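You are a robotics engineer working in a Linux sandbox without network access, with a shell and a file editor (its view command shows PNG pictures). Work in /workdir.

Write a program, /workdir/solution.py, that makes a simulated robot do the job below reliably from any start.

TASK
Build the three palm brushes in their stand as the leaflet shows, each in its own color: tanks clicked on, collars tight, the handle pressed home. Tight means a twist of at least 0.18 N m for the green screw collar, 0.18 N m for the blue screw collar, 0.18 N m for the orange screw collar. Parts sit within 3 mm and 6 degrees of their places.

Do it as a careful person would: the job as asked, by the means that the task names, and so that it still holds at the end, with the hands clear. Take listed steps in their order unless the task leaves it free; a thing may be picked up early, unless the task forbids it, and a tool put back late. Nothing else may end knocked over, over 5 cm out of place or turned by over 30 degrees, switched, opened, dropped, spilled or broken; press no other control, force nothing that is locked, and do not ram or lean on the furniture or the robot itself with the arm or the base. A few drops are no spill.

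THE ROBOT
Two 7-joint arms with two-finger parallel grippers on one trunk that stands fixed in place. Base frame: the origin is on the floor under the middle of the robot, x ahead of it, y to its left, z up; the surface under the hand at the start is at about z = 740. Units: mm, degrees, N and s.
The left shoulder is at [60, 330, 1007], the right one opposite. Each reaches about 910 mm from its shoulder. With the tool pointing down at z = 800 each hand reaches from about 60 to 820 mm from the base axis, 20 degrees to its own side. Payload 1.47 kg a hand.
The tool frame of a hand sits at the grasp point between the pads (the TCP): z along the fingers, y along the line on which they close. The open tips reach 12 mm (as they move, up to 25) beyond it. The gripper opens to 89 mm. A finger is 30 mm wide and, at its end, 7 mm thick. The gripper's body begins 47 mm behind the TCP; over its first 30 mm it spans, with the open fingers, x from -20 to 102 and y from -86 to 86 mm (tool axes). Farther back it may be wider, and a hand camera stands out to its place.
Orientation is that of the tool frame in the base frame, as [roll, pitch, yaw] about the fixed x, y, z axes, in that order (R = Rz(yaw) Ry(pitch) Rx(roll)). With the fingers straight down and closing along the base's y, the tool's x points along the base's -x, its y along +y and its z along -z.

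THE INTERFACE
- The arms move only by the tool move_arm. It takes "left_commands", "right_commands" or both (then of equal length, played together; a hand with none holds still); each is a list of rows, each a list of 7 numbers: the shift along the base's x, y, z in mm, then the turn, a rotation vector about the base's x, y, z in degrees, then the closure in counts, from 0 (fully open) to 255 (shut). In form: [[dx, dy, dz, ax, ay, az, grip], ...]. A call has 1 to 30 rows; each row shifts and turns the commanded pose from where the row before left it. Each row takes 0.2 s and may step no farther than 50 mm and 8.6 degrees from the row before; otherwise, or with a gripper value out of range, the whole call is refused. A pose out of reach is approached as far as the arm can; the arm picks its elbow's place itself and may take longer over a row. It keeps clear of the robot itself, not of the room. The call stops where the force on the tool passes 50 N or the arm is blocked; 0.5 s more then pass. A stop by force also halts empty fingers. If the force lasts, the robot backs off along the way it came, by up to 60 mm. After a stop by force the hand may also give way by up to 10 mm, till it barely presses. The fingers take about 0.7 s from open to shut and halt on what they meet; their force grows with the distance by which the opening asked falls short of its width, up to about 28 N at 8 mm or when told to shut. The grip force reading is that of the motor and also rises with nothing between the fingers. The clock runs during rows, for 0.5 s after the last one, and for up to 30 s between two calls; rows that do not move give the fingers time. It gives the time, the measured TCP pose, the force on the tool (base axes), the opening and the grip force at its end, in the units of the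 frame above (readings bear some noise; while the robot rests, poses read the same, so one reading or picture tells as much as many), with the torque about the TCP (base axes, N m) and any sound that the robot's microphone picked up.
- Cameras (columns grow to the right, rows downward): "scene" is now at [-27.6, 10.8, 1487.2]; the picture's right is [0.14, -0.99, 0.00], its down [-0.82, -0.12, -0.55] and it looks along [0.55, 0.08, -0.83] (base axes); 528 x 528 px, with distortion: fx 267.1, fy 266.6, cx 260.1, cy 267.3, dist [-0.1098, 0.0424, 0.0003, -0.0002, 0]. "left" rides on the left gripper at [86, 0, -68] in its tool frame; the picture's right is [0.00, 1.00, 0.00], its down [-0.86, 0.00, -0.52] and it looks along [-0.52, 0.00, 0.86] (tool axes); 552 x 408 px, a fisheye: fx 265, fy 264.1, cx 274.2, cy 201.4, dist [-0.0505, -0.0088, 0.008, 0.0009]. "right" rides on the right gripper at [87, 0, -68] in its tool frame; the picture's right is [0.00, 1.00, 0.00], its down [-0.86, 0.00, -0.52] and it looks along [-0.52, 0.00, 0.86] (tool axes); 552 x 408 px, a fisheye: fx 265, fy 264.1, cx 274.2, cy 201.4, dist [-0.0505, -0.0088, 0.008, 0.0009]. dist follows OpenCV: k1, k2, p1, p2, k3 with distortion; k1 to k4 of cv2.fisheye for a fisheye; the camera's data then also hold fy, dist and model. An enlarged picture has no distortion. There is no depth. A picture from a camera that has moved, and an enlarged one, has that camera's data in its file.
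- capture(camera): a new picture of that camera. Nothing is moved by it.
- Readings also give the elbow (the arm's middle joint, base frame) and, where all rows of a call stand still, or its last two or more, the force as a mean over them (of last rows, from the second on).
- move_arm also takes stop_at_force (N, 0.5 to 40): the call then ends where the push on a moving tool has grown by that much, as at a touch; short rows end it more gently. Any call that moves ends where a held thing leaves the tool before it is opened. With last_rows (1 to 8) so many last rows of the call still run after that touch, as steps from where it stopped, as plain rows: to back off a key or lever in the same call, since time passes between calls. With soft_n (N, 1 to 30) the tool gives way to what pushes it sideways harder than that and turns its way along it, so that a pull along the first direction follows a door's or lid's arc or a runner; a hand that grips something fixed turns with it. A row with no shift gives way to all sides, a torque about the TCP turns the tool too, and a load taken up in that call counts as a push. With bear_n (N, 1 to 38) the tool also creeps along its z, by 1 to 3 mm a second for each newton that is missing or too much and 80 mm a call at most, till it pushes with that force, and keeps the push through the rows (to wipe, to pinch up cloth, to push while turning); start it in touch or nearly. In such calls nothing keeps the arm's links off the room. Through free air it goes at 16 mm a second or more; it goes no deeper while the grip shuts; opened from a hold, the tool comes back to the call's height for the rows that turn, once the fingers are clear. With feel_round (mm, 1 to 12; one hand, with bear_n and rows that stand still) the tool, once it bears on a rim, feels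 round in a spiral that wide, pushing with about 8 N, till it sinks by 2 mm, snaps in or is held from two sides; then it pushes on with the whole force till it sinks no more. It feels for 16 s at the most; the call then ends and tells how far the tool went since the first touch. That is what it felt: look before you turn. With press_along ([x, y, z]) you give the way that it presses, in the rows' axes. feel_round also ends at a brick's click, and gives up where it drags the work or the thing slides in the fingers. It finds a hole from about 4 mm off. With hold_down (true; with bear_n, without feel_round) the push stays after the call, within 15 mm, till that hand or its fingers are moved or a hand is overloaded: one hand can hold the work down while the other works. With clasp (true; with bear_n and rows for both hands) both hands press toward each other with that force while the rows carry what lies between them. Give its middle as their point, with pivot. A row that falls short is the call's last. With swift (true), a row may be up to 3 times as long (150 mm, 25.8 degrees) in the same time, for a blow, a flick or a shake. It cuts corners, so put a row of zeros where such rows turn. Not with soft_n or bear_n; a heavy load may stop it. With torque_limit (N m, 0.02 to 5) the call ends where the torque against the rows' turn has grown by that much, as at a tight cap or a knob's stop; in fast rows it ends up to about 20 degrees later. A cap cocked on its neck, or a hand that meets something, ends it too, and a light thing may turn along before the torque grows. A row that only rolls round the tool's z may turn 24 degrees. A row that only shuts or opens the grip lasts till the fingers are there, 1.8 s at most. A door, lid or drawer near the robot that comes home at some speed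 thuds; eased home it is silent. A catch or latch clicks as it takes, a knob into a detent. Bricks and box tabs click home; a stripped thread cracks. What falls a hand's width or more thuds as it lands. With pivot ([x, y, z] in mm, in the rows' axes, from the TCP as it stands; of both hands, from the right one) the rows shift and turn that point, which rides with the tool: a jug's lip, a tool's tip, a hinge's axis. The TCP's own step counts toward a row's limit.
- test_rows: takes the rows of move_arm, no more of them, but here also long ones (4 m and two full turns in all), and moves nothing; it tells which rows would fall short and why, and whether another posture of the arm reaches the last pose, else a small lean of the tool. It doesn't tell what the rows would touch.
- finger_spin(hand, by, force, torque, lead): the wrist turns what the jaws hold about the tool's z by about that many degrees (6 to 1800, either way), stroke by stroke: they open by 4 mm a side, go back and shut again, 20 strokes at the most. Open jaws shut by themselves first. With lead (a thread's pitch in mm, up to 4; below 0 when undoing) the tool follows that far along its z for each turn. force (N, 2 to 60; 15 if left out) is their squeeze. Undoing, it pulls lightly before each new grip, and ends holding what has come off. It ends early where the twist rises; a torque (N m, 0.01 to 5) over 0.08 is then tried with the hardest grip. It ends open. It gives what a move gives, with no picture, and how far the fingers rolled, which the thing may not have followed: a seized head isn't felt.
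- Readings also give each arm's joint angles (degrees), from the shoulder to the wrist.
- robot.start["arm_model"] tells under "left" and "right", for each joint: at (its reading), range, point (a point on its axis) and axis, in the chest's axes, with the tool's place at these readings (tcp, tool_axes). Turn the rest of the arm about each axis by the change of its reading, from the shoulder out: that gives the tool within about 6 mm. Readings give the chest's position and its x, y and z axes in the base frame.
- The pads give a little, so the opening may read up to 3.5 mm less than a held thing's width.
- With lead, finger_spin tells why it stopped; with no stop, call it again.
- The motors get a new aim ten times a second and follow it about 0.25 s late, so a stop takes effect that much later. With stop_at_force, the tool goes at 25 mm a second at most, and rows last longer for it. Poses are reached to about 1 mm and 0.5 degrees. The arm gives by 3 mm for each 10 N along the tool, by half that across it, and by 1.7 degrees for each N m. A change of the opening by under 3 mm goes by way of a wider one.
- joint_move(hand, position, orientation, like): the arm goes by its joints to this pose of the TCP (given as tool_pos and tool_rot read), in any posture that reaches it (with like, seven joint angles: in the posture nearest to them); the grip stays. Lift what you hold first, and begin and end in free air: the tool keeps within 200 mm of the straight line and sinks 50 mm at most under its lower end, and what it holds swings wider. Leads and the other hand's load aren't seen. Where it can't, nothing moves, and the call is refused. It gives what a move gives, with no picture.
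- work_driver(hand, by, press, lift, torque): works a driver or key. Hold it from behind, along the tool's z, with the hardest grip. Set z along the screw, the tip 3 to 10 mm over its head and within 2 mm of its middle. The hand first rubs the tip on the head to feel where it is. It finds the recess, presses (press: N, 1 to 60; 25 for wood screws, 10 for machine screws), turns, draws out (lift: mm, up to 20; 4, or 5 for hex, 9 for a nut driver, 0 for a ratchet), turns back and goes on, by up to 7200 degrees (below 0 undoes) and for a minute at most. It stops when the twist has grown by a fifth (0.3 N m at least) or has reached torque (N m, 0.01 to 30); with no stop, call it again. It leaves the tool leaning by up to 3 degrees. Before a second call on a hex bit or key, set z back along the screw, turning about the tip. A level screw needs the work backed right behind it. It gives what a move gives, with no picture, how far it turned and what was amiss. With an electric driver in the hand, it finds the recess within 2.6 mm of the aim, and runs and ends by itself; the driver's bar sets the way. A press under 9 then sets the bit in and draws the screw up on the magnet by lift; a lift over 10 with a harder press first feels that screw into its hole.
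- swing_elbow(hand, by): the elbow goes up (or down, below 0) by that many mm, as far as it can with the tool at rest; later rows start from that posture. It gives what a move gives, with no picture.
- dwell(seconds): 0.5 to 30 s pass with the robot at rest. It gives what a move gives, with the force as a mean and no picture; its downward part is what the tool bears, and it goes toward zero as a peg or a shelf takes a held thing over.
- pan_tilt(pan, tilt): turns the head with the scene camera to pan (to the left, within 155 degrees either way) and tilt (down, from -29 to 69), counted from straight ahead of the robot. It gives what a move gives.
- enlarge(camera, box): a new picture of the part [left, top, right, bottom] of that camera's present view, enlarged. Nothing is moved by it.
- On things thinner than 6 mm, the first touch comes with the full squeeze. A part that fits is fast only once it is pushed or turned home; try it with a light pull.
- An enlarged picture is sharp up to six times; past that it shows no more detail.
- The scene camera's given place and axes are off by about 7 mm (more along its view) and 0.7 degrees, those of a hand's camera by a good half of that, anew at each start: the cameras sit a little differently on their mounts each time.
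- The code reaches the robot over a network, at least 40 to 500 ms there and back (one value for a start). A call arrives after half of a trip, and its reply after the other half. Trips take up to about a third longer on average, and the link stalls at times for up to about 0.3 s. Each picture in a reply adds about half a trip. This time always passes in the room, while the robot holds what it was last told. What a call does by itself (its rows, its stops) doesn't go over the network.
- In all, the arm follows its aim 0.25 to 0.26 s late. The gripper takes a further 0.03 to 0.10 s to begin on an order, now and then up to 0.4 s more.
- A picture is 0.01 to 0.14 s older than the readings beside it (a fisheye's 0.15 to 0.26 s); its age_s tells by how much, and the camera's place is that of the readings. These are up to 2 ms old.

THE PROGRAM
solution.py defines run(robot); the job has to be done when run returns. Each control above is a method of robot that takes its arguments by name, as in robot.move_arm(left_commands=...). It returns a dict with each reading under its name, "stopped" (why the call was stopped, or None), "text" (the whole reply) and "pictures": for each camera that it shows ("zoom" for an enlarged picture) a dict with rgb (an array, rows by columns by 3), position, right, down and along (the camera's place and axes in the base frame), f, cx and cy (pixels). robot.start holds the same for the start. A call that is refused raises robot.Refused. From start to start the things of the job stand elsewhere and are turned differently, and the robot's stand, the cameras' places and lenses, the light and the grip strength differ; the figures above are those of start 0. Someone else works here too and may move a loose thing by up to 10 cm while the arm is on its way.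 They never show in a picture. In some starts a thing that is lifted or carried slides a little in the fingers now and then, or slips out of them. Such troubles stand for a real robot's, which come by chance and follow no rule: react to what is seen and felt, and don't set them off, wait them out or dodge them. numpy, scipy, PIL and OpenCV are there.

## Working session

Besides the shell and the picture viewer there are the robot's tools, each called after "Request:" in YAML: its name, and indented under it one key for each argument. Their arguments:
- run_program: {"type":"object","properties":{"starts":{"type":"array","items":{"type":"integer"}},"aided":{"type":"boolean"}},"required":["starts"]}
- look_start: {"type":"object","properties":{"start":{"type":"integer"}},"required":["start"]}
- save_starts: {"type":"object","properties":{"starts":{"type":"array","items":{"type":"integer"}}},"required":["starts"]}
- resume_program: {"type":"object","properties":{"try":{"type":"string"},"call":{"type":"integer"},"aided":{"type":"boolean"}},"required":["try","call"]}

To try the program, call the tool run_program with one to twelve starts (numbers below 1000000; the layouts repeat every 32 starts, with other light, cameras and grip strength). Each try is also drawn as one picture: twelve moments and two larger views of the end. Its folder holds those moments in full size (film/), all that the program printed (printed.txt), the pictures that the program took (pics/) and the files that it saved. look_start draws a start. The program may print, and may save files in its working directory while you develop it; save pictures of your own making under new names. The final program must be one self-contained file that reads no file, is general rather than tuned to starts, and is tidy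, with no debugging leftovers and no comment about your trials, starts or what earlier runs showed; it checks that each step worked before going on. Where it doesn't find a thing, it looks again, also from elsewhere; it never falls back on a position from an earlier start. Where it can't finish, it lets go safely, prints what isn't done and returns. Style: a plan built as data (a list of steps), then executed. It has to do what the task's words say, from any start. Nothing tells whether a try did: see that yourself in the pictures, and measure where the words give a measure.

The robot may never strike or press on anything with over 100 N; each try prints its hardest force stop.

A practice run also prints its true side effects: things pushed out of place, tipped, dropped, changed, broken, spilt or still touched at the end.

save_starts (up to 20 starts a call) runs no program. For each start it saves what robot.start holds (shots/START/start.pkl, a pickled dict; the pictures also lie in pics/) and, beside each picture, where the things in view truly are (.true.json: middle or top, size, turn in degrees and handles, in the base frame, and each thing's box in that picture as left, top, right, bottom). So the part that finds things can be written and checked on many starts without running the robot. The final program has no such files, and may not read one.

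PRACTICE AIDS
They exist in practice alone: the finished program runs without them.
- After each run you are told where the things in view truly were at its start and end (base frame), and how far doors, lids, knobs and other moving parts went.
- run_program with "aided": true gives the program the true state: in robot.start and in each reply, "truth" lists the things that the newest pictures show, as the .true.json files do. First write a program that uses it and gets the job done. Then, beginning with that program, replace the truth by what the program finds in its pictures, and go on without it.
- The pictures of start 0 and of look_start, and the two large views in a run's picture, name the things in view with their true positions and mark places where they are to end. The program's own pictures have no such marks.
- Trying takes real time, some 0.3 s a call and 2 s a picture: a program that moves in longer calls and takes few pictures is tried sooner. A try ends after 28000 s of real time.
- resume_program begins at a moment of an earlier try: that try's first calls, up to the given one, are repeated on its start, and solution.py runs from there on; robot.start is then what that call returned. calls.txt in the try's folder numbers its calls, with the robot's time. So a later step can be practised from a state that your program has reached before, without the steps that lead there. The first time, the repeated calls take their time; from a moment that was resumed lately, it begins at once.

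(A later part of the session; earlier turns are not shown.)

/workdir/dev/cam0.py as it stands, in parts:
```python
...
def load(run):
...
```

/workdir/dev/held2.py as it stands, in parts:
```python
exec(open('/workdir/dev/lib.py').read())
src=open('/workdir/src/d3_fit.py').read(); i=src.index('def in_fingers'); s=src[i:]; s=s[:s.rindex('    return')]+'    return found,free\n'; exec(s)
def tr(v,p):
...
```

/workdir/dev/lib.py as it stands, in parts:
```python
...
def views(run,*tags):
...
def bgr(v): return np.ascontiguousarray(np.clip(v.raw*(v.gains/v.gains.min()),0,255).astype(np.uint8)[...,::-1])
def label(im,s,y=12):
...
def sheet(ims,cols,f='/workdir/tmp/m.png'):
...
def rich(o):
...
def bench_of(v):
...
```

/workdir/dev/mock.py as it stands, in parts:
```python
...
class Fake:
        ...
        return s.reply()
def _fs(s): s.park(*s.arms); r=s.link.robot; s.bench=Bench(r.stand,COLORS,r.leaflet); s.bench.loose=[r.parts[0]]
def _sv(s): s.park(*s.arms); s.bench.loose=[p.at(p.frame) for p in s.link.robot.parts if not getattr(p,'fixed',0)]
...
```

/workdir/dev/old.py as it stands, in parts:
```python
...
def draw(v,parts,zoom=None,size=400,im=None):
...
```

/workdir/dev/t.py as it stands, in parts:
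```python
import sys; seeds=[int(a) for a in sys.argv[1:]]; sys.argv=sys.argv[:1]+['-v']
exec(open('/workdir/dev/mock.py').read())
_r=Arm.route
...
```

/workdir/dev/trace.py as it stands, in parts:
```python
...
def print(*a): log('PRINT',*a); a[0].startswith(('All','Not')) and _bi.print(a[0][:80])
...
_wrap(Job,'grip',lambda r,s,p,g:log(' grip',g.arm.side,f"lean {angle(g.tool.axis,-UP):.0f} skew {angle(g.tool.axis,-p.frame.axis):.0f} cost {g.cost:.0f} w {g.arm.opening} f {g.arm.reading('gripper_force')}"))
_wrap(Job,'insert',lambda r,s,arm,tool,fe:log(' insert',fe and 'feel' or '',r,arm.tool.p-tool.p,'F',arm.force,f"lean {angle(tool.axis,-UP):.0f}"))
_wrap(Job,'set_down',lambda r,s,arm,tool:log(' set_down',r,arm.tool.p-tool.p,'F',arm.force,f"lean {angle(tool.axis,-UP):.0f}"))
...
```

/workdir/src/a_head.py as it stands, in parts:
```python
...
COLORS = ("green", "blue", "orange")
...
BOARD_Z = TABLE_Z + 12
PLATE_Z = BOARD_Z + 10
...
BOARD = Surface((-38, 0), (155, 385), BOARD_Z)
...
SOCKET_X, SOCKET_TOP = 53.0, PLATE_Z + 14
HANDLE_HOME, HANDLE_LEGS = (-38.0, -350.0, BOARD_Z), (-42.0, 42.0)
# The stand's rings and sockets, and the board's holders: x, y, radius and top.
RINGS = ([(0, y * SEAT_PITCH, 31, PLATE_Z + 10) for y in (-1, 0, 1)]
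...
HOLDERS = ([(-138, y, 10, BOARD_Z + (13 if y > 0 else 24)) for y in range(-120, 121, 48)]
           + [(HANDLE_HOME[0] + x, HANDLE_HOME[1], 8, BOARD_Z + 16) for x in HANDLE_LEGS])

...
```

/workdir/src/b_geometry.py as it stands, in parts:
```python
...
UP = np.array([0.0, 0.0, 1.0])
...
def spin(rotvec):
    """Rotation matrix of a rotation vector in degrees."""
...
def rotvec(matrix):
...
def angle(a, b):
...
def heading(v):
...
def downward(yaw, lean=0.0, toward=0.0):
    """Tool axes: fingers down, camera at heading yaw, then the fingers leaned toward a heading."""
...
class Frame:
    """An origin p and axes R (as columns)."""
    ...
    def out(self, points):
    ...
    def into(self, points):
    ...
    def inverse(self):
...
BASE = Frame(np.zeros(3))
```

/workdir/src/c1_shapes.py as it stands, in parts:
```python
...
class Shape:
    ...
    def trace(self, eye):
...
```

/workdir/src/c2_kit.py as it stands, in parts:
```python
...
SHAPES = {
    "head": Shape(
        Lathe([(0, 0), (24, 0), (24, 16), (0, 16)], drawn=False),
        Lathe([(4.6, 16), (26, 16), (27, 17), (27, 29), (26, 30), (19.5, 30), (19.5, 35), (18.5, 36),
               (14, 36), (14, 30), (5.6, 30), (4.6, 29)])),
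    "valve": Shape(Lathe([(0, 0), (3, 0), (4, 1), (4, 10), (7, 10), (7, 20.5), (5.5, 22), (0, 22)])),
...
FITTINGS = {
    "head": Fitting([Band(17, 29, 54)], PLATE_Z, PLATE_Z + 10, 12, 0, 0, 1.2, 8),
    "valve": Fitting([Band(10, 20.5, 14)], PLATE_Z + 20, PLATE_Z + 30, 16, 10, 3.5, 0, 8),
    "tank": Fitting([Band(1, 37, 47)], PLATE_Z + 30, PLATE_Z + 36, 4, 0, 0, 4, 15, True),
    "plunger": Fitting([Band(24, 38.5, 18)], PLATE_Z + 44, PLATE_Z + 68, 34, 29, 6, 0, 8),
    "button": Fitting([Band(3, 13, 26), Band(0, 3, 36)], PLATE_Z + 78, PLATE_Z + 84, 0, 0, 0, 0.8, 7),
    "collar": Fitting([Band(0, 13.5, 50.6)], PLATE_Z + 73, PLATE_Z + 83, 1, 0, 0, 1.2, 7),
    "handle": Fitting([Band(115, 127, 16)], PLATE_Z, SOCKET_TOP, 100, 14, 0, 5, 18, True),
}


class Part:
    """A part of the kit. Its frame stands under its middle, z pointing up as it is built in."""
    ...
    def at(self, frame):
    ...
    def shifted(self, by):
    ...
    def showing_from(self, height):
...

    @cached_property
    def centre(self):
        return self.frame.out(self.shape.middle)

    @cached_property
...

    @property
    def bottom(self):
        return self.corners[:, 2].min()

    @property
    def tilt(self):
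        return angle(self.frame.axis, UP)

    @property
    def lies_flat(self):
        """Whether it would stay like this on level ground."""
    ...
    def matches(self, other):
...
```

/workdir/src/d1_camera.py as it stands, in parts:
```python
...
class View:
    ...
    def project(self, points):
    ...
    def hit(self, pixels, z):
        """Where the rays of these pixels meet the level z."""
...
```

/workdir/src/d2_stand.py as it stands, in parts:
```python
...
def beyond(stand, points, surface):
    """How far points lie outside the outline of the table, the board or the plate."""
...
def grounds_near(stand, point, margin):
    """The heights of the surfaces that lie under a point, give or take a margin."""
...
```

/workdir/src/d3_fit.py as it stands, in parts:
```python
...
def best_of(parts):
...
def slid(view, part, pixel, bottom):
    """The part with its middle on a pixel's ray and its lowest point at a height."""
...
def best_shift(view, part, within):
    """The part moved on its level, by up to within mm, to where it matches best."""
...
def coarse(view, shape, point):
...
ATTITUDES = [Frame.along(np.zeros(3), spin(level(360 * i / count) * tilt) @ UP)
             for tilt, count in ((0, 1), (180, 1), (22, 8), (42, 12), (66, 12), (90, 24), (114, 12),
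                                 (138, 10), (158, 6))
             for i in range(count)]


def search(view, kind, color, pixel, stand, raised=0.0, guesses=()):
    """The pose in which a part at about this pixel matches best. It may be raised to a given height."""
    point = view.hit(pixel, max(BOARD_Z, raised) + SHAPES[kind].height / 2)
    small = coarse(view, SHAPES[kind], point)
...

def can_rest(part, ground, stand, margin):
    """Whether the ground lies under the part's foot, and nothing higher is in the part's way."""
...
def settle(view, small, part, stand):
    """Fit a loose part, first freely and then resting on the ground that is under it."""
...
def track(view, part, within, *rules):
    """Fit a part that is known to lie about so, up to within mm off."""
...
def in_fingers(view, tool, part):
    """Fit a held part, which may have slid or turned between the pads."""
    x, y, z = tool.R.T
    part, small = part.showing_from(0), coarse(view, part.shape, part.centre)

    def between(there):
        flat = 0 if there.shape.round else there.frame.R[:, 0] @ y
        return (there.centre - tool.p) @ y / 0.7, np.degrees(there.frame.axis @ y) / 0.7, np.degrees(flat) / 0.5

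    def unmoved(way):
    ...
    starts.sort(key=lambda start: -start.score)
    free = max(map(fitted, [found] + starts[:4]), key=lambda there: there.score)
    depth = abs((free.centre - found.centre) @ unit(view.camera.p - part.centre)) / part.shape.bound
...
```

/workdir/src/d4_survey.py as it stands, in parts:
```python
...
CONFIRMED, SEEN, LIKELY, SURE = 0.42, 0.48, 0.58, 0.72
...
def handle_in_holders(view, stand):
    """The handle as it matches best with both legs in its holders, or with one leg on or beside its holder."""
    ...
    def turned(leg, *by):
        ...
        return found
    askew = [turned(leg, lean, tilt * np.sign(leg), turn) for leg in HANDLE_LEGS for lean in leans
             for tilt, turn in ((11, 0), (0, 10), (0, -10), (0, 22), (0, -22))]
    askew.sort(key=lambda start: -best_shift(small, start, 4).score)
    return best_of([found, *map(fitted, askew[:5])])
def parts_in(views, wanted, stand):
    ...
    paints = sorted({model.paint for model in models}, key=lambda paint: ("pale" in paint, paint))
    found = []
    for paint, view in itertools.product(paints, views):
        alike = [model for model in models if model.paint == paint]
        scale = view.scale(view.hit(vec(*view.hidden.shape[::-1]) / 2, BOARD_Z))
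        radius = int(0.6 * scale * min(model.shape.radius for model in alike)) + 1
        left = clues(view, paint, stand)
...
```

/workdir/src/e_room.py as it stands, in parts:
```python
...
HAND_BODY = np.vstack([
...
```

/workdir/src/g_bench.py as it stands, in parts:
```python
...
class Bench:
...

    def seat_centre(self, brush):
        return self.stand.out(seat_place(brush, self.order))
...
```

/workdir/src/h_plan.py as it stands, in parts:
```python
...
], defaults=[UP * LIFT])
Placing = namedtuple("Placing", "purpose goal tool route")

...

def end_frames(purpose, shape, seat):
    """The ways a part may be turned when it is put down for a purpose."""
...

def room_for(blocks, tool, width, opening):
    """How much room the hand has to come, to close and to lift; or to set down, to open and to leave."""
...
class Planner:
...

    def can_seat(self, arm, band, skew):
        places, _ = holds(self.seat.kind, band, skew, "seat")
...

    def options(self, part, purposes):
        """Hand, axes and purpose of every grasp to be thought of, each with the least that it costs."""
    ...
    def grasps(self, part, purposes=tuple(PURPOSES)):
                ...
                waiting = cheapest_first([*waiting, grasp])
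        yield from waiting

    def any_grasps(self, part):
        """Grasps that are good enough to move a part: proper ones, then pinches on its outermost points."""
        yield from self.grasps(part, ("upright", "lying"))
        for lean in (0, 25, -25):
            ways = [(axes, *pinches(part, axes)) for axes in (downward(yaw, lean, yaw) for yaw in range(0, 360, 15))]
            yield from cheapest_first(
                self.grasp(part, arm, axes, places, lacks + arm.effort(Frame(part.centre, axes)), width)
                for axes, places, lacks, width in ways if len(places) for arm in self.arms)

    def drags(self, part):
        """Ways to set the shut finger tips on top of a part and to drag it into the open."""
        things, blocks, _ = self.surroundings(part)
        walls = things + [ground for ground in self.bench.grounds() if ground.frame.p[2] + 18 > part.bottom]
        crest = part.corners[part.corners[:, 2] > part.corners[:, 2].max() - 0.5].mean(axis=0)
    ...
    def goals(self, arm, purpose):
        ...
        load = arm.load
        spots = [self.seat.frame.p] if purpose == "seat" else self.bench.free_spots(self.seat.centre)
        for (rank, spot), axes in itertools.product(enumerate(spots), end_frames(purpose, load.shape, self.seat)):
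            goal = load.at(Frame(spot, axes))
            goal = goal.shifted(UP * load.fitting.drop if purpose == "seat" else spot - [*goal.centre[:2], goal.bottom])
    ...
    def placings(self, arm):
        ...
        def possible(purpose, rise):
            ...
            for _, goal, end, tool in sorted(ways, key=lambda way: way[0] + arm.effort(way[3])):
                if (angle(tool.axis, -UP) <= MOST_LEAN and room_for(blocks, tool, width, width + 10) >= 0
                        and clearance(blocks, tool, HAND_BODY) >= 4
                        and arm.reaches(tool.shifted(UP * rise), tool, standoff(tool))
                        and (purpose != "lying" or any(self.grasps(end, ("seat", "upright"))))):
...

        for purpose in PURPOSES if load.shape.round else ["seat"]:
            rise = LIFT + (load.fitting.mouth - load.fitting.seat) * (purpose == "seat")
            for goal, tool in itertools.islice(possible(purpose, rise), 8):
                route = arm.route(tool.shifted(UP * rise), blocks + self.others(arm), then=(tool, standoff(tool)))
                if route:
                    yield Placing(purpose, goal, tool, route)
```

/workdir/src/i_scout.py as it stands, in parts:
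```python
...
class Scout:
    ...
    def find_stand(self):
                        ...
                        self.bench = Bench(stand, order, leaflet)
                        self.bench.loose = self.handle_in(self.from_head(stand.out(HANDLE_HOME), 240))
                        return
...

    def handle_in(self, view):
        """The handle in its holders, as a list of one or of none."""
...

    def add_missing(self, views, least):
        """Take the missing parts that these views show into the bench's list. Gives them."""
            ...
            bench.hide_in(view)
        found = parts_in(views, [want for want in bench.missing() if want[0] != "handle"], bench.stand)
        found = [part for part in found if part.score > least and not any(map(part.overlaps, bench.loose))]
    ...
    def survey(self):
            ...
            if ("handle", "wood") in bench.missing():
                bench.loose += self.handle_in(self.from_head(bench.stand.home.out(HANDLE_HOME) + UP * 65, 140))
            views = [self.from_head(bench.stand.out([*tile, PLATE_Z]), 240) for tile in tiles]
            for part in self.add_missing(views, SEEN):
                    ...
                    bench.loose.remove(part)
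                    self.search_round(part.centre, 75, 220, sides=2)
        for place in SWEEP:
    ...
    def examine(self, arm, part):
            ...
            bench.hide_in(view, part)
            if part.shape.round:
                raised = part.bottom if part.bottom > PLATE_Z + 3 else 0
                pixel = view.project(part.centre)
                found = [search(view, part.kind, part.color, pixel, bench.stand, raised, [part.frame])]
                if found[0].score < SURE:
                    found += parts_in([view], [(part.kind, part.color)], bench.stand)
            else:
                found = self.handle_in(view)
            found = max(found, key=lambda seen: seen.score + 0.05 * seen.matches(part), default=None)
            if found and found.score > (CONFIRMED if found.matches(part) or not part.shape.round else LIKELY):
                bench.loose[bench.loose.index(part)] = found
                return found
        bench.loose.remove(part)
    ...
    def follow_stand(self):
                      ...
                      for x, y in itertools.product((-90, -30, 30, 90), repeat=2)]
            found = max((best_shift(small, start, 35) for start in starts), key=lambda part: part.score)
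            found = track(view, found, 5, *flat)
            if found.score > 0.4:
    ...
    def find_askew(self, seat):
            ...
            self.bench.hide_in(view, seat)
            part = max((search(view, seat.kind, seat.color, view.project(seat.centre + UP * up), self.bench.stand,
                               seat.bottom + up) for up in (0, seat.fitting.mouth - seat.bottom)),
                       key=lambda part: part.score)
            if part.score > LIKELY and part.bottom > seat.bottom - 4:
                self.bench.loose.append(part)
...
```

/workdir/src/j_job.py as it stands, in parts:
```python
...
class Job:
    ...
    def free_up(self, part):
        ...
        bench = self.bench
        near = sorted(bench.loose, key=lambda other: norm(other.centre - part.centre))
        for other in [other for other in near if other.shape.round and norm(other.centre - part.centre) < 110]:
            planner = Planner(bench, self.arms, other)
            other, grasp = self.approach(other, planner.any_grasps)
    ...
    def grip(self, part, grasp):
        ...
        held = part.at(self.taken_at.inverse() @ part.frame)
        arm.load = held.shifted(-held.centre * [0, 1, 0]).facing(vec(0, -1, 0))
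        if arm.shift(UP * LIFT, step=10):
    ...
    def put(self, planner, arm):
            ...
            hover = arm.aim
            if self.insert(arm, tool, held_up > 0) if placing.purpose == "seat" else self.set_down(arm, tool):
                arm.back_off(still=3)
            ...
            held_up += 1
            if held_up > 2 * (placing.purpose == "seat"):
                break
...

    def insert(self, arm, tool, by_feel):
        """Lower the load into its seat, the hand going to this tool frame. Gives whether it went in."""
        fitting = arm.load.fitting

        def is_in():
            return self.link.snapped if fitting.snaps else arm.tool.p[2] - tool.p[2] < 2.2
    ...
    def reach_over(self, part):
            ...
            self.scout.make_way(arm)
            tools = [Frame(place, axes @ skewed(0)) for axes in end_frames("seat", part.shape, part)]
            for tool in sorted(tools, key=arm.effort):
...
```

View /workdir/tmp/m.png

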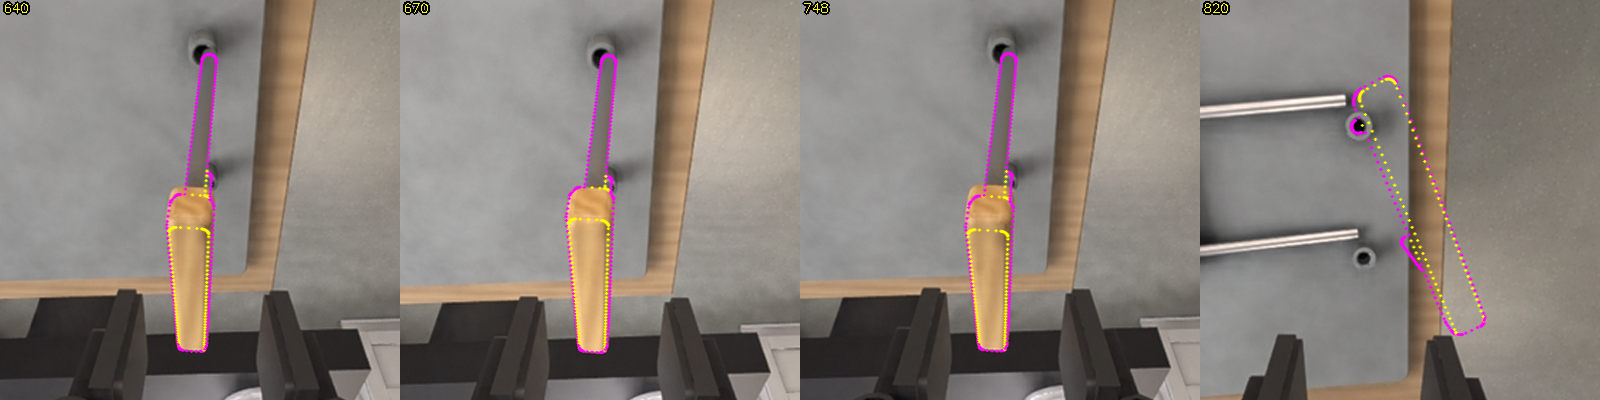

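```bash
cd /workdir && python3 - <<'EOF'
exec(open('tools/sub.py').read())
sub('src/d4_survey.py','''    askew = [turned(leg, lean, tilt * np.sign(leg), turn) for leg in HANDLE_LEGS for lean in leans
             for tilt, turn in ((11, 0), (0, 10), (0, -10), (0, 22), (0, -22))]
''','''    askew = [turned(leg, lean, tilt * np.sign(leg), turn).shifted(UP * rise) for leg in HANDLE_LEGS for lean in leans
             for tilt, rise, turn in ((8, 2, 0), (10, 0, 0), (0, 0, 10), (0, 0, -10), (0, 0, 22), (0, 0, -22))]
''')
sub('src/d4_survey.py','''    found = []
    for paint, view''','''    found = [handle_in_holders(view, stand) for view in views if ("handle", "wood") in wanted]
    for paint, view''')
sub('src/d4_survey.py','''int(0.6 * scale * min(model.shape.radius for model in alike)) + 1''','''int(0.3 * scale * min(model.fitting.bands[-1].width for model in alike)) + 1''')
sub('src/d3_fit.py','''             for i in range(count)]
''','''             for i in range(count)]
FALLEN_OVER = [Frame(np.zeros(3), spin(UP * yaw) @ spin([tilt, 0, 0])) for yaw in range(0, 360, 6) for tilt in (88, 65)]
''')
between('src/d3_fit.py','''    point = view.hit(pixel, max(BOARD_Z, raised)''','''def can_rest''','''    shape = SHAPES[kind]
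    point = view.hit(pixel, max(BOARD_Z, raised) + shape.round * shape.height / 2)
    small = coarse(view, shape, point)
    tries = []
    for frame in [*(ATTITUDES if shape.round else FALLEN_OVER), *guesses]:
        part = Part(kind, color, frame, shows_from=0 if raised else None)
        ground = min(grounds_near(stand, point, 0 if part.lies_flat else shape.bound))
        part = slid(view, part, pixel, max(ground, raised))
        if not shape.round:     # the pixel is on the handle's bar
            part = part.shifted(view.hit(pixel, part.waist[2]) - part.waist)
        tries.append(best_shift(small, part, 0.6 * shape.bound))
    best = sorted(tries, key=lambda part: -part.score)[:6]
    if best[0].score < 0.3:
        return best[0]
    return best_of(settle(view, small, part, stand) for part in {tries[0], *best} if part.score > 0.7 * best[0].score)


''')
sub('src/c2_kit.py','''    @cached_property
    def corners(self):
        return self.frame.out(self.shape.corners)
''','''    @property
    def waist(self):
        """The middle of where it is gripped."""
        band = self.fitting.bands[0]
        return self.frame.out(UP * (band.low + band.high) / 2)

    @cached_property
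    def corners(self):
        return self.frame.out(self.shape.corners)
''')
f='src/i_scout.py'
sub(f,'''self.bench.loose = self.handle_in(self.from_head(stand.out(HANDLE_HOME), 240))''','''self.bench.loose = [handle_in_holders(self.from_head(stand.out(HANDLE_HOME), 240), stand)]''')
between(f,'    def handle_in(self, view):','    def add_missing','')
sub(f,'''parts_in(views, [want for want in bench.missing() if want[0] != "handle"], bench.stand)''','''parts_in(views, bench.missing(), bench.stand)''')
sub(f,'''                bench.loose += self.handle_in(self.from_head(bench.stand.home.out(HANDLE_HOME) + UP * 65, 140))
''','''                handle = handle_in_holders(self.from_head(bench.holders().centre, 140), bench.stand)
                bench.loose += [handle] * (handle.score > SEEN)
''')
sub(f,'''self.search_round(part.centre, 75, 220, sides=2)''','''self.search_round(part.centre, max(75, 1.5 * part.shape.bound), 220, sides=2)''')
between(f,'''            if part.shape.round:
                raised''','''                bench.loose[bench.loose.index''','''            raised = part.bottom if part.bottom > PLATE_Z + 3 else 0
            if part.shape.round or part.tilt > 30:
                pixel = view.project(part.centre if part.shape.round else part.waist)
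                found = [search(view, part.kind, part.color, pixel, bench.stand, raised, [part.frame])]
            else:
                found = [handle_in_holders(view, bench.stand)]
            if found[0].score < SURE:
                found += parts_in([view], [(part.kind, part.color)], bench.stand)
            found = max(found, key=lambda seen: seen.score + 0.05 * seen.matches(part))
            if found.score > (CONFIRMED if found.matches(part) else LIKELY):
''')
sub(f,'''            found = max((best_shift(small, start, 35) for start in starts), key=lambda part: part.score)
            found = track(view, found, 5, *flat)''','''            found = track(view, best_of(best_shift(small, start, 35) for start in starts), 5, *flat)''')
sub(f,'''            part = max((search(view, seat.kind, seat.color, view.project(seat.centre + UP * up), self.bench.stand,
                               seat.bottom + up) for up in (0, seat.fitting.mouth - seat.bottom)),
                       key=lambda part: part.score)
''','''            part = best_of(search(view, seat.kind, seat.color, view.project(seat.centre + UP * up), self.bench.stand,
                                  seat.bottom + up) for up in (0, seat.fitting.mouth - seat.bottom))
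''')
sub('src/d3_fit.py','''max(map(fitted, [found] + starts[:4]), key=lambda there: there.score)''','''best_of(map(fitted, [found] + starts[:4]))''')
sub('src/g_bench.py','''    def seat_centre(self''','''    def holders(self):
        """The handle as it stands in its holders."""
        return Part("handle", "wood", self.stand.home @ Frame(HANDLE_HOME))

    def seat_centre(self''')
EOF
cat tools/sub.py; grep -n "def search" -A3 src/d3_fit.py
cat > dev/th.py <<'EOF'
exec(open('/workdir/dev/lib.py').read())
ims=[]
for run in ['/workdir/runs/028_start100']:
    for v in views(run,'examine','survey'):
        b=bench_of(v); n=v.d['n']
        if n<630 or 650<n<745 or n>870: continue
        if v.d['tag']=='survey': v.hidden[:]=0 if v.camera.p[2]>1300 else v.hidden; b.loose=[]; b.hide_in(v)
        t=time.time(); F=parts_in([v],[('handle','wood')],b.stand)
        print(n,v.d['tag'],v.camera.p[2].round(),[(round(f.score,2),f.centre,rotvec(f.frame.R),round(f.tilt,1)) for f in F],round(time.time()-t,1))
        if F and n>740: ims.append(label(draw(v,F,1.3,400,bgr(v)),str(n)))
sheet(ims[:8],4)
EOF
python3 dev/th.py
```

```text
def sub(f,a,b,n=None):
    f='/workdir/'+f; s=open(f).read(); assert a in s,(f,a); assert n is not None or s.count(a)==1,('many',f,a); open(f,'w').write(s.replace(a,b))
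def between(f,a,b,new):
    f='/workdir/'+f; s=open(f).read(); i=s.index(a); j=s.index(b,i+1) if b else len(s); open(f,'w').write(s[:i]+new+s[j:])
132:def search(view, kind, color, pixel, stand, raised=0.0, guesses=()):
133-    """The pose in which a part at about this pixel matches best. It may be raised to a given height."""
134-    shape = SHAPES[kind]
135-    point = view.hit(pixel, max(BOARD_Z, raised) + shape.round * shape.height / 2)
633 survey 1480.0 [(0.66, array([ 511.9, -252.1,  824.2]), array([-4.1, -7.4, -2.6]), 8.4)] 45.6
634 survey 1480.0 [] 16.2
635 survey 1480.0 [] 13.0
636 survey 1480.0 [(0.6, array([ 511.4, -251.6,  824.2]), array([-3.8, -7. , -2.7]), 8.0)] 15.8
639 examine 997.0 [(0.81, array([ 508.9, -251.5,  824.3]), array([-4.6, -7.5, -2.6]), 8.8)] 41.1
640 examine 997.0 [(0.8, array([ 508.9, -251.5,  824.3]), array([-4.6, -7.4, -2.7]), 8.7)] 17.7
747 examine 994.0 [(0.81, array([ 508.8, -251.6,  824.4]), array([-4.6, -7.5, -2.6]), 8.8)] 18.6
748 examine 994.0 [(0.81, array([ 508.8, -251.5,  824.3]), array([-4.6, -7.4, -2.6]), 8.7)] 12.4
819 examine 1039.0 [(0.77, array([ 532.6, -185.3,  755.5]), array([   3.5, -121.8, -130.3]), 86.2)] 30.0
820 examine 1039.0 [(0.87, array([ 533.6, -185.5,  759. ]), array([   3.1, -124.2, -126.9]), 88.8)] 7.8
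837 survey 1480.0 [(0.75, array([ 532.6, -185.9,  760.3]), array([   2.7, -125.6, -125.6]), 90.0)] 16.6
838 survey 1480.0 [] 12.2
839 survey 1480.0 [] 2.6
840 survey 1480.0 [(0.83, array([ 532.6, -185.8,  760.1]), array([   2.8, -125.7, -125.7]), 90.0)] 9.5
841 survey 1480.0 [(0.76, array([ 532.5, -185.9,  760.1]), array([   3.1, -125.9, -125.5]), 90.2)] 5.7
842 survey 1480.0 [] 1.0
843 survey 1480.0 [] 27.1
844 survey 1480.0 [(0.73, array([ 532.7, -185.8,  758. ]), array([   3.2, -123.8, -128.1]), 88.1)] 7.4
845 survey 1480.0 [] 7.7
848 survey 1020.0 [] 20.5
857 survey 1023.0 [] 12.2
860 survey 1041.0 [(0.82, array([ 532.9, -185.8,  758. ]), array([   3.1, -123.2, -128.2]), 87.7)] 13.2
863 survey 1025.0 [(0.6, array([ 532.7, -186.1,  758.9]), array([   4.4, -123.7, -129.2]), 87.5)] 8.6
866 survey 1042.0 [] 23.1
869 survey 1024.0 [] 10.1
```

View /workdir/tmp/m.png

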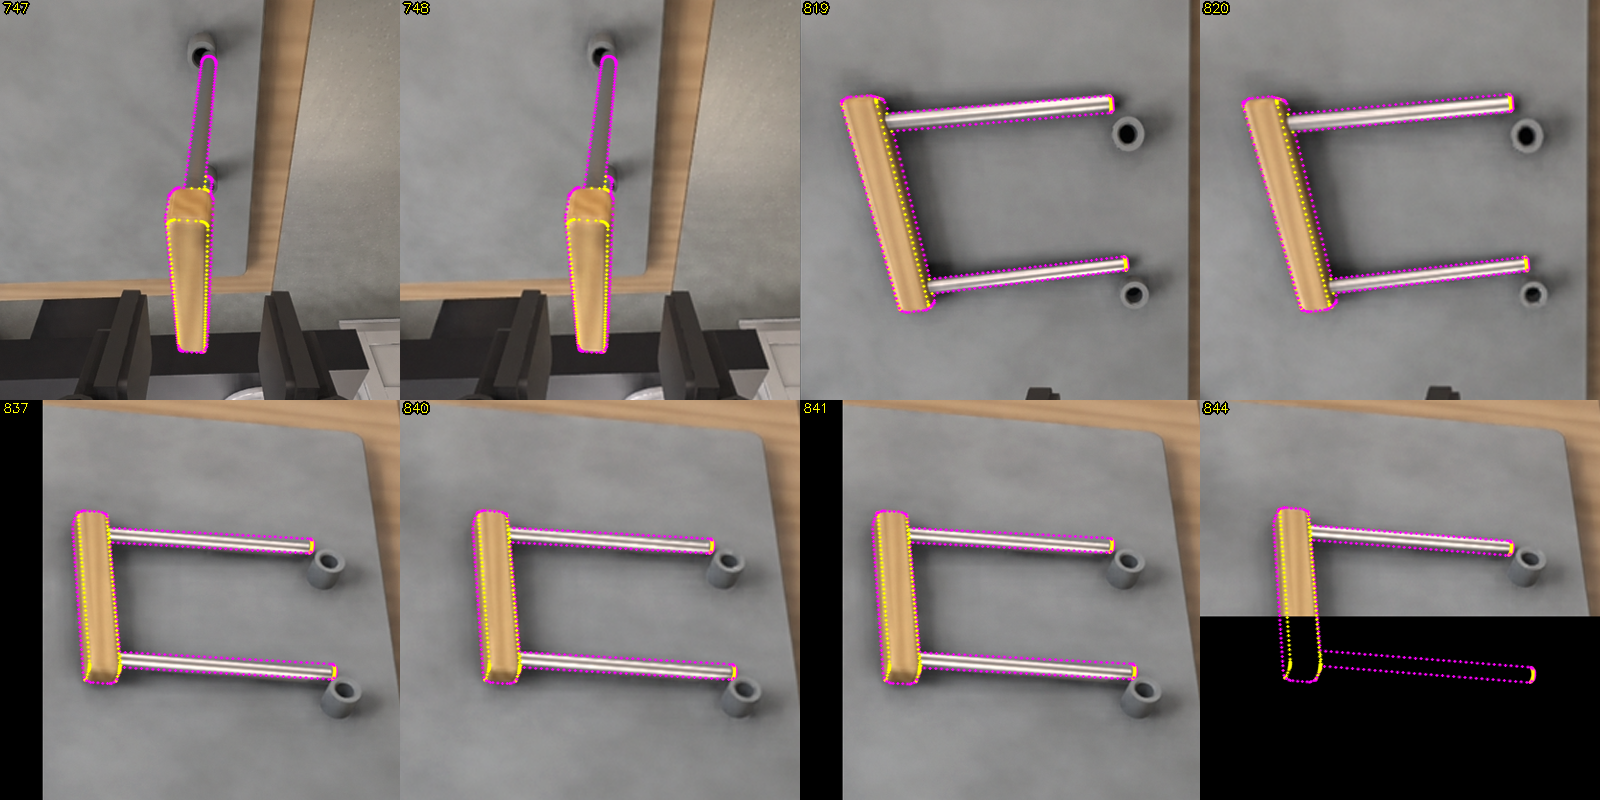

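```bash
cd /workdir && python3 - <<'EOF'
exec(open('tools/sub.py').read())
sub('src/i_scout.py','''            if found[0].score < SURE:''','''            if found[0].score < (SURE if part.shape.round else LIKELY):''')
EOF
cat > dev/th2.py <<'EOF'
exec(open('/workdir/dev/lib.py').read())
rng=np.random.default_rng(0); E=[]
for run in sorted(glob.glob('/workdir/runs/02[58]_*')):
    if '100' in run: continue
    for v in views(run,'held'):
        p=rich(v.d['found'])
        if p.kind!='handle': continue
        tool=rich(v.d['tool']); x,y,z=tool.R.T; out=[]
        for i in range(5):
            q=p.at(p.frame.turned(y*rng.uniform(-6,6),p.waist).shifted(UP*rng.uniform(0,7)+x*rng.uniform(-1,1)))
            f=in_fingers(v,tool,q); e=(f.frame.p-p.frame.p)@tool.R; out.append(f"{e[0]:.1f},{e[2]:.1f} ({f.score:.2f})"); E.append(e)
        print(run[-12:],round(p.score,2),' | '.join(out)); break
E=np.abs(E); print('lateral>1.5',(E[:,0]>1.5).mean(),'axial>3',(E[:,2]>3).mean())
EOF
time python3 dev/th2.py
```

```text
/025_start11 0.66 0.3,-0.2 (0.66) | 0.3,-0.2 (0.66) | 0.3,-0.2 (0.66) | 0.3,-0.2 (0.66) | 0.7,0.1 (0.66)
/025_start12 0.65 0.3,-0.1 (0.63) | -5.7,2.3 (0.59) | 0.1,-0.0 (0.63) | 0.3,-0.1 (0.63) | -0.1,0.0 (0.63)
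/025_start14 0.63 0.4,-0.2 (0.63) | 0.5,-0.2 (0.63) | 0.5,-0.2 (0.63) | 0.4,-0.2 (0.63) | 1.6,-0.6 (0.62)
/025_start33 0.71 0.1,-0.0 (0.70) | 0.1,-0.0 (0.70) | 0.1,-0.0 (0.70) | 0.1,-0.0 (0.70) | 0.1,-0.0 (0.70)
/025_start41 0.67 -0.4,0.2 (0.65) | -0.4,0.2 (0.65) | -0.4,0.2 (0.65) | -0.4,0.2 (0.65) | -0.4,0.2 (0.65)
s/025_start6 0.4 -1.3,0.9 (0.40) | -1.3,0.9 (0.40) | -1.3,0.9 (0.39) | -1.3,0.9 (0.39) | -1.3,0.9 (0.40)
028_start101 0.74 -0.3,0.2 (0.74) | -0.3,0.2 (0.74) | -0.3,0.2 (0.74) | -0.3,0.2 (0.74) | -0.3,0.2 (0.74)
028_start103 0.66 0.8,-0.4 (0.67) | 0.8,-0.4 (0.67) | 0.8,-0.4 (0.67) | 0.8,-0.4 (0.67) | 0.8,-0.4 (0.67)
028_start105 0.64 -2.1,0.9 (0.63) | 0.4,0.0 (0.62) | -2.1,0.9 (0.63) | -2.1,0.9 (0.63) | -2.1,0.9 (0.63)
/028_start96 0.69 -0.7,0.4 (0.70) | -0.7,0.4 (0.70) | -0.7,0.4 (0.70) | -0.6,0.4 (0.70) | -0.7,0.4 (0.70)
/028_start99 0.65 -1.0,0.4 (0.65) | -0.9,0.4 (0.65) | -0.9,0.4 (0.65) | -0.9,0.4 (0.65) | -1.0,0.4 (0.65)
lateral>1.5 0.10909090909090909 axial>3 0.0
real	0m30.483s
user	0m29.700s
sys	0m0.853s
```

```bash
cd /workdir && python3 - <<'EOF'
exec(open('tools/sub.py').read())
f='src/h_plan.py'
between(f,'    def can_seat(self','    def options','''    def can_put(self, arm, goal, grip, width):
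        """Whether a hand that has a part in this grip, given in the part's frame, can let it go at a goal."""
        blocks = self.bench.blocks()
        tools = [Frame(goal.frame.p, axes) @ grip for axes in end_frames("upright", goal)]
        return any(room_for(blocks, tool, width, width + 10) > 0
                   and arm.reaches(tool.shifted(UP * 60), tool, standoff(tool))
                   for tool in sorted(tools, key=arm.effort))

    def can_seat(self, arm, band, skew):
        grip = Frame(holds(self.seat.kind, band, skew, "seat")[0][0], skewed(skew))
        return self.can_put(arm, self.seat.shifted(UP * self.seat.fitting.drop), grip, band.width)

''')
between(f,'def end_frames','def room_for','''def end_frames(purpose, part):
    """The ways a part, given as it stands upright, may be turned when it is put down for a purpose."""
    tips = [spin([0, 90, 0]), spin([0, -90, 0])] if purpose == "lying" else [np.eye(3)]
    yaws = range(0, 360, 15 if part.shape.round else 180)
    return [spin(UP * yaw) @ part.frame.R @ tip for yaw in yaws for tip in tips]


''')
sub(f,'''        yield from waiting

''','''        yield from waiting
        if not part.shape.round:
            yield from cheapest_first(self.grasps_across(part))

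    def grasps_across(self, handle):
        """Grasps on the bar of the handle when it has fallen over, by which it can be stood up in its holders."""
        depths = np.arange(2.0, 13)
        for arm, side, yaw in itertools.product(self.arms, (90, -90), (0, 180)):
            axes = handle.frame.R @ spin([side, 0, 0]) @ downward(yaw)
            places = handle.waist + np.outer(depths - tip_reach(BAR_HEIGHT), axes[:, 2])
            grip = handle.frame.inverse() @ Frame(places[0], axes)
            if angle(axes[:, 2], -UP) < MOST_LEAN and self.can_put(arm, self.bench.holders(), grip, BAR_HEIGHT):
                yield self.grasp(handle, arm, axes, places, arm.effort(Frame(handle.waist, axes)) - depths, BAR_HEIGHT)

''')
sub(f,'''        spots = [self.seat.frame.p] if purpose == "seat" else self.bench.free_spots(self.seat.centre)
        for (rank, spot), axes in itertools.product(enumerate(spots), end_frames(purpose, load.shape, self.seat)):
''','''        place = self.seat if purpose == "seat" or load.shape.round else self.bench.holders()
        spots = [place.frame.p] if fitting_for(purpose, load) else self.bench.free_spots(place.centre)
        for (rank, spot), axes in itertools.product(enumerate(spots), end_frames(purpose, place)):
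''')
sub(f,'''def room_for''','''def fitting_for(purpose, part):
    """How a part goes in when it is put down for a purpose, or None if it is just set on the ground."""
    return part.fitting if purpose == "seat" else None if part.shape.round else IN_HOLDERS


def room_for''')
sub(f,'''                if (angle(tool.axis, -UP) <= MOST_LEAN and room_for(blocks, tool, width, width + 10) >= 0
                        and clearance(blocks, tool, HAND_BODY) >= 4
''','''                if ((angle(tool.axis, -UP) <= MOST_LEAN or fitting_for(purpose, load) is IN_HOLDERS)
                        and room_for(blocks, tool, width, width + 10) >= 0 and clearance(blocks, tool, HAND_BODY) >= 4
''')
sub(f,'''        for purpose in PURPOSES if load.shape.round else ["seat"]:
            rise = LIFT + (load.fitting.mouth - load.fitting.seat) * (purpose == "seat")
''','''        for purpose in PURPOSES if load.shape.round else ("seat", "upright"):
            fitting = fitting_for(purpose, load)
            rise = LIFT + (fitting.mouth - fitting.seat if fitting else 0)
''')
sub(f,'Placing(purpose, goal, tool, route)','Placing(purpose, fitting, goal, tool, route)')
sub(f,'"purpose goal tool route"','"purpose fitting goal tool route"')
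sub('src/a_head.py','''HANDLE_HOME, HANDLE_LEGS = (-38.0, -350.0, BOARD_Z), (-42.0, 42.0)
''','''HANDLE_HOME, HOLDER_TOP = (-38.0, -350.0, BOARD_Z), BOARD_Z + 16
HANDLE_LEGS, BAR_HEIGHT = (-42.0, 42.0), 18.0
''')
sub('src/a_head.py','8, BOARD_Z + 16) for','8, HOLDER_TOP) for')
sub('src/c2_kit.py','''18, True),
}
''','''18, True),
}
IN_HOLDERS = FITTINGS["handle"]._replace(seat=BOARD_Z, mouth=HOLDER_TOP, push=0, force=8, snaps=False)
''')
f='src/j_job.py'
sub(f,'end_frames("seat", part.shape, part)','end_frames("seat", part)')
sub(f,'held.shifted(-held.centre * [0, 1, 0])','held.shifted(-held.waist * [0, 1, 0])')
sub(f,'''            if self.insert(arm, tool, held_up > 0) if placing.purpose == "seat" else self.set_down(arm, tool):''','''            if self.insert(arm, tool, placing.fitting, held_up > 0) if placing.fitting else self.set_down(arm, tool):''')
sub(f,'held_up > 2 * (placing.purpose == "seat")','held_up > (2 if placing.fitting else 0)')
sub(f,'''    def insert(self, arm, tool, by_feel):
        """Lower the load into its seat, the hand going to this tool frame. Gives whether it went in."""
        fitting = arm.load.fitting

''','''    def insert(self, arm, tool, fitting, by_feel):
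        """Lower the load into its place, the hand going to this tool frame. Gives whether it went in."""

''')
sub('src/d3_fit.py','''        flat = 0 if there.shape.round else there.frame.R[:, 0] @ y
        return (there.centre - tool.p) @ y / 0.7, np.degrees(there.frame.axis @ y) / 0.7, np.degrees(flat) / 0.5
''','''        return (there.waist - tool.p) @ y / 0.7, *np.degrees(y @ there.frame.R[:, along_pads]) / 0.7
''')
sub('src/d3_fit.py','''    part, small = part.showing_from(0), coarse(view, part.shape, part.centre)

    def between''','''    part, small = part.showing_from(0), coarse(view, part.shape, part.centre)
    along_pads = [2] if part.shape.round else np.argsort(np.abs(y @ part.frame.R))[:2]

    def between''')
sub('dev/trace.py',"lambda r,s,arm,tool,fe:","lambda r,s,arm,tool,fi,fe:")
sub('dev/mock.py',"def _fs(s)","def _fs(s)")
EOF
grep -n "c=\[(b.width" dev/mock.py | cut -c200-600; cat dev/heldstat.py | head -20
```

```text
)<6 and -38<z-tip_reach(b.width)<0 and w<b.width<a.w]
exec(open('/workdir/dev/lib.py').read())
from collections import defaultdict
def tr(v,p):
    T=[t for t in v.d['truth'] or [] if kc(t)==(p.kind,p.color)]
    t=min(T,key=lambda t:norm(p.centre-t['centre']),default=None)
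    return t if t and norm(p.centre-t['centre'])<15 else None
S=defaultdict(list)
for run in sys.argv[1:]:
    for v in views('/workdir/runs/'+run,'held'):
        seat=rich(v.d['part'])
        tool=rich(v.d['tool']); p=in_fingers(v,tool,seat); t=tr(v,p)
        if t and (run,v.d['n'])!=('020_start0',345):
            e=(p.centre-t['centre'])@tool.R; S[p.kind].append([p.score*10,*e,*((seat.centre-t['centre'])@tool.R)])
            if norm(e)>1.5 or abs(p.tilt-t['tilt'])>3: print(run,v.d['n'],p,e,'prior',(seat.centre-t['centre'])@tool.R,round(p.score,2),'tilt',round(p.tilt,1),round(seat.tilt,1),t['tilt'],'view',round(angle(v.camera.p-p.centre,p.frame.axis)))
for k in sorted(S):
    a=np.array(S[k]); print(k,len(a),'mean',a.mean(0),'sd',a.std(0),'min score',a[:,0].min().round(1))
```

```bash
cd /workdir && cat > dev/mock_handle.py <<'EOF'
import sys
_seeds=[int(a) for a in sys.argv[1:] if a.isdigit()]; sys.argv=[a for a in sys.argv if not a.isdigit()]
exec(open('/workdir/dev/mock.py').read())
PLAN[:]=[PLAN[-3]]
for seed in _seeds:
    r=Fake(seed); T0=time.process_time(); rng=np.random.default_rng(seed)
    b=Bench(r.stand,COLORS,r.leaflet)
    for k in STACK:
        for c in COLORS: b.built[k,c]=b.seat(k,c)
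    while True:
        h=Part('handle','wood',Frame(r.stand.out([rng.uniform(-150,120),rng.uniform(-370,-120),0]),spin(UP*rng.uniform(0,360))@spin([90,0,0])),1); h=h.shifted(UP*(BOARD_Z-h.bottom))
        if clearance(b.things()+b.grounds()[2:],BASE,h.balls())>2 and beyond(r.stand,h.waist,BOARD)<-10: break
    r.parts=[h]; r.picks=0
    _i=Job.__init__
    def init(s,robot,b=b): _i(s,robot); s.scout.bench=b
    Job.__init__=init; run(r); Job.__init__=_i
    print(seed,r.stand.p,r.stand.into(h.waist),round(heading(h.frame.axis)),'clock',round(r.r['clock']),'picks',r.picks,'jm',r.jm,'cpu',round(time.process_time()-T0))
EOF
(timeout 500 python3 -u dev/mock_handle.py 1 2 3 4 5 6 7 8 > tmp/mock1.txt 2>&1 & timeout 500 python3 -u dev/mock_handle.py 9 10 11 12 13 14 15 16 > tmp/mock2.txt 2>&1; wait); cat tmp/mock1.txt tmp/mock2.txt | grep -v "^All" | uniq -c | cut -c1-200
```

```text
      8 put in the handle: there is no way to grasp the wood handle
      1 Not done: put in the handle
      1 1 [508.   92.6   0. ] [  36.4 -152.5  760. ] 108 clock 6 picks 0 jm 0 cpu 1
      8 put in the handle: there is no way to grasp the wood handle
      1 Not done: put in the handle
      1 2 [608.   -5.2   0. ] [  20.2 -337.3  760. ] 9 clock 6 picks 0 jm 0 cpu 0
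      1 3 [608.  -14.5   0. ] [ 53.  -0. 883.] 32 clock 55 picks 2 jm 0 cpu 1
      1 4 [558.   26.7   0. ] [ 53.  -0. 883.] 95 clock 57 picks 2 jm 0 cpu 1
      1 5 [558.   71.2   0. ] [ 53.  -0. 883.] 88 clock 61 picks 2 jm 1 cpu 1
      1 6 [508.    1.5   0. ] [ 53.   0. 883.] -114 clock 56 picks 2 jm 0 cpu 1
      1 7 [608.   84.6   0. ] [ 53.  -0. 883.] 51 clock 60 picks 2 jm 0 cpu 1
      1 8 [558.   98.1   0. ] [ 53.   0. 883.] 110 clock 59 picks 2 jm 0 cpu 1
      1 9 [508.  -7.   0.] [ 53.  -0. 883.] -178 clock 55 picks 2 jm 0 cpu 1
      1 10 [608.  -18.8   0. ] [ 53.   0. 883.] -154 clock 58 picks 2 jm 0 cpu 1
      8 put in the handle: there is no way to grasp the wood handle
      1 Not done: put in the handle
      1 11 [458.   24.9   0. ] [   9.3 -157.1  760. ] 94 clock 6 picks 0 jm 0 cpu 1
      1 12 [558.  92.   0.] [ 53.   0. 883.] 36 clock 56 picks 2 jm 0 cpu 1
      1 13 [608.   78.3   0. ] [ 53.  -0. 883.] 167 clock 57 picks 2 jm 0 cpu 1
      1 14 [458.    4.1   0. ] [ 53.   0. 883.] -59 clock 58 picks 2 jm 0 cpu 2
      1 15 [608.   72.4   0. ] [ 53.  -0. 883.] -120 clock 56 picks 2 jm 0 cpu 1
      1 16 [558.   14.6   0. ] [ 53.  -0. 883.] 102 clock 57 picks 2 jm 0 cpu 1
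```

```bash
cd /workdir && python3 - <<'EOF'
exec(open('tools/sub.py').read())
f='src/h_plan.py'
between(f,'        depths = np.arange(2.0, 13)','    def any_grasps','''        offsets = lattice([0, -10, 10, -20, 20], [0], range(2, 13))[:, :3]
        lacks = 0.3 * np.abs(offsets[:, 0]) - offsets[:, 2]
        for arm, side, yaw in itertools.product(self.arms, (90, -90), (0, 180)):
            tips = Frame(handle.waist, handle.frame.R @ spin([side, 0, 0]) @ downward(yaw))
            tool = tips @ Frame(-UP * tip_reach(BAR_HEIGHT))
            if (angle(tool.axis, -UP) <= MOST_LEAN
                    and self.can_put(arm, self.bench.holders(), handle.frame.inverse() @ tool, BAR_HEIGHT)):
                yield self.grasp(handle, arm, tool.R, tool.out(offsets), arm.effort(tool) + lacks, BAR_HEIGHT)

''')
sub('src/j_job.py','''        near = sorted(bench.loose, key=lambda other: norm(other.centre - part.centre))
        for other in [other for other in near if other.shape.round and norm(other.centre - part.centre) < 110]:
''','''        near = [other for other in bench.loose
                if (other.shape.round or other.tilt > 80) and norm(other.centre - part.centre) < 110]
        for other in sorted(near, key=lambda other: norm(other.centre - part.centre)):
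''')
EOF
(timeout 500 python3 -u dev/mock_handle.py 1 2 11 17 18 19 20 21 > tmp/mock1.txt 2>&1 & timeout 500 python3 -u dev/mock_handle.py 22 23 24 25 26 27 28 29 > tmp/mock2.txt 2>&1; wait); cat tmp/mock1.txt tmp/mock2.txt | grep -v "^All" | uniq -c | cut -c1-200; grep STEP runs/028_start100/out.txt | tail -4
```

```text
      1 /workdir/src/e_room.py:71: RuntimeWarning: invalid value encountered in sqrt
      1   return 25.5 - 57 + np.sqrt(57 ** 2 - (opening / 2 - 7.5) ** 2)
      1    DRAG wood handle 90.0
      1    HIT right wood handle -7.5
      1 put in the handle: the fingers missed the wood handle
      1    HIT right wood handle -7.5
      1 put in the handle: the fingers missed the wood handle
      2    DRAG wood handle 90.0
      1 1 [508.   92.6   0. ] [ 53.   0. 883.] 17 clock 135 picks 4 jm 2 cpu 23
      1    HIT right wood handle -7.5
      1 put in the handle: the fingers missed the wood handle
      1    HIT right wood handle -7.5
      1 put in the handle: the fingers missed the wood handle
      2    DRAG wood handle 90.0
      1 2 [608.   -5.2   0. ] [ 53.  -0. 883.] 111 clock 102 picks 4 jm 0 cpu 13
      1    DRAG wood handle 90.0
      1 11 [458.   24.9   0. ] [ 53.   0. 883.] -172 clock 63 picks 2 jm 0 cpu 10
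      1 17 [558.  -25.9   0. ] [ 53.   0. 883.] 70 clock 56 picks 2 jm 0 cpu 1
      1 18 [608.   57.6   0. ] [ 53.  -0. 883.] 173 clock 59 picks 2 jm 0 cpu 1
      1 19 [558.   88.9   0. ] [ 53.  -0. 883.] 151 clock 57 picks 2 jm 0 cpu 1
      1 20 [608.   19.2   0. ] [ 53.   0. 883.] 130 clock 60 picks 2 jm 0 cpu 1
      1 21 [508.   40.9   0. ] [ 53.  -0. 883.] 97 clock 61 picks 2 jm 1 cpu 1
      1 22 [608.  -20.1   0. ] [ 53.  -0. 883.] 76 clock 58 picks 2 jm 0 cpu 2
      1 23 [458.   46.2   0. ] [ 53.   0. 883.] 14 clock 56 picks 2 jm 0 cpu 1
      1 24 [508.   10.8   0. ] [ 53.   0. 883.] -123 clock 55 picks 2 jm 0 cpu 1
      1 25 [558. -50.   0.] [ 53.   0. 883.] 84 clock 57 picks 2 jm 0 cpu 1
      1 26 [608.  -14.8   0. ] [ 53.   0. 883.] 172 clock 55 picks 2 jm 0 cpu 1
      1 27 [458.   -2.9   0. ] [ 53.   0. 883.] 27 clock 62 picks 2 jm 1 cpu 2
      1 28 [558.   82.7   0. ] [ 53.  -0. 883.] 162 clock 56 picks 2 jm 0 cpu 1
      1    HIT right wood handle -7.5
      1 put in the handle: the fingers missed the wood handle
      1    HIT right wood handle -7.5
      1 put in the handle: the fingers missed the wood handle
      1 /workdir/src/e_room.py:71: RuntimeWarning: invalid value encountered in sqrt
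      1   return 25.5 - 57 + np.sqrt(57 ** 2 - (opening / 2 - 7.5) ** 2)
      6 put in the handle: there is no way to grasp the wood handle
      1 Not done: put in the handle
      1 29 [608.   25.9   0. ] [-151.1 -123.3  760. ] 97 clock 35 picks 2 jm 0 cpu 41
#708 1142s/1270 STEP put in the handle cpu 90
#738 1179s/1297 STEP put in the handle cpu 93
#814 1320s/1452 STEP put in the handle cpu 104
#834 1350s/1472 STEP put in the handle cpu 106
```

```bash
cd /workdir && python3 - <<'EOF'
exec(open('tools/sub.py').read())
f='src/h_plan.py'
sub(f,'[0, -10, 10, -20, 20]','[0, -7, 7, -14, 14]')
sub(f,'for lean in (0, 25, -25):','for lean in (0, 25, -25) if part.shape.round else ():')
EOF
(timeout 500 python3 -u dev/mock_handle.py 1 2 > tmp/mock1.txt 2>&1 & timeout 500 python3 -u dev/mock_handle.py 29 11 > tmp/mock2.txt 2>&1; wait); cat tmp/mock1.txt tmp/mock2.txt | grep -v "^All" | uniq -c | cut -c1-200; echo "028_start100 834" > dev/resume.txt; sed -n 832,836p runs/028_start100/calls.txt; tools/build.sh dev/hook.py dev/trace.py
```

```text
      1    DRAG wood handle 90.0
      1 1 [508.   92.6   0. ] [ 53.   0. 883.] -113 clock 64 picks 2 jm 0 cpu 3
      1 2 [608.   -5.2   0. ] [ 53.   0. 883.] 90 clock 58 picks 2 jm 0 cpu 1
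      1 29 [608.   25.9   0. ] [ 53.   0. 883.] 64 clock 55 picks 2 jm 0 cpu 1
      1    DRAG wood handle 90.0
      1 11 [458.   24.9   0. ] [ 53.   0. 883.] -172 clock 63 picks 2 jm 0 cpu 5
832 1346.2 s test_rows
833 1350.2 s move_arm
834 1350.5 s enlarge
835 1351.2 s test_rows
836 1354.4 s move_arm
```

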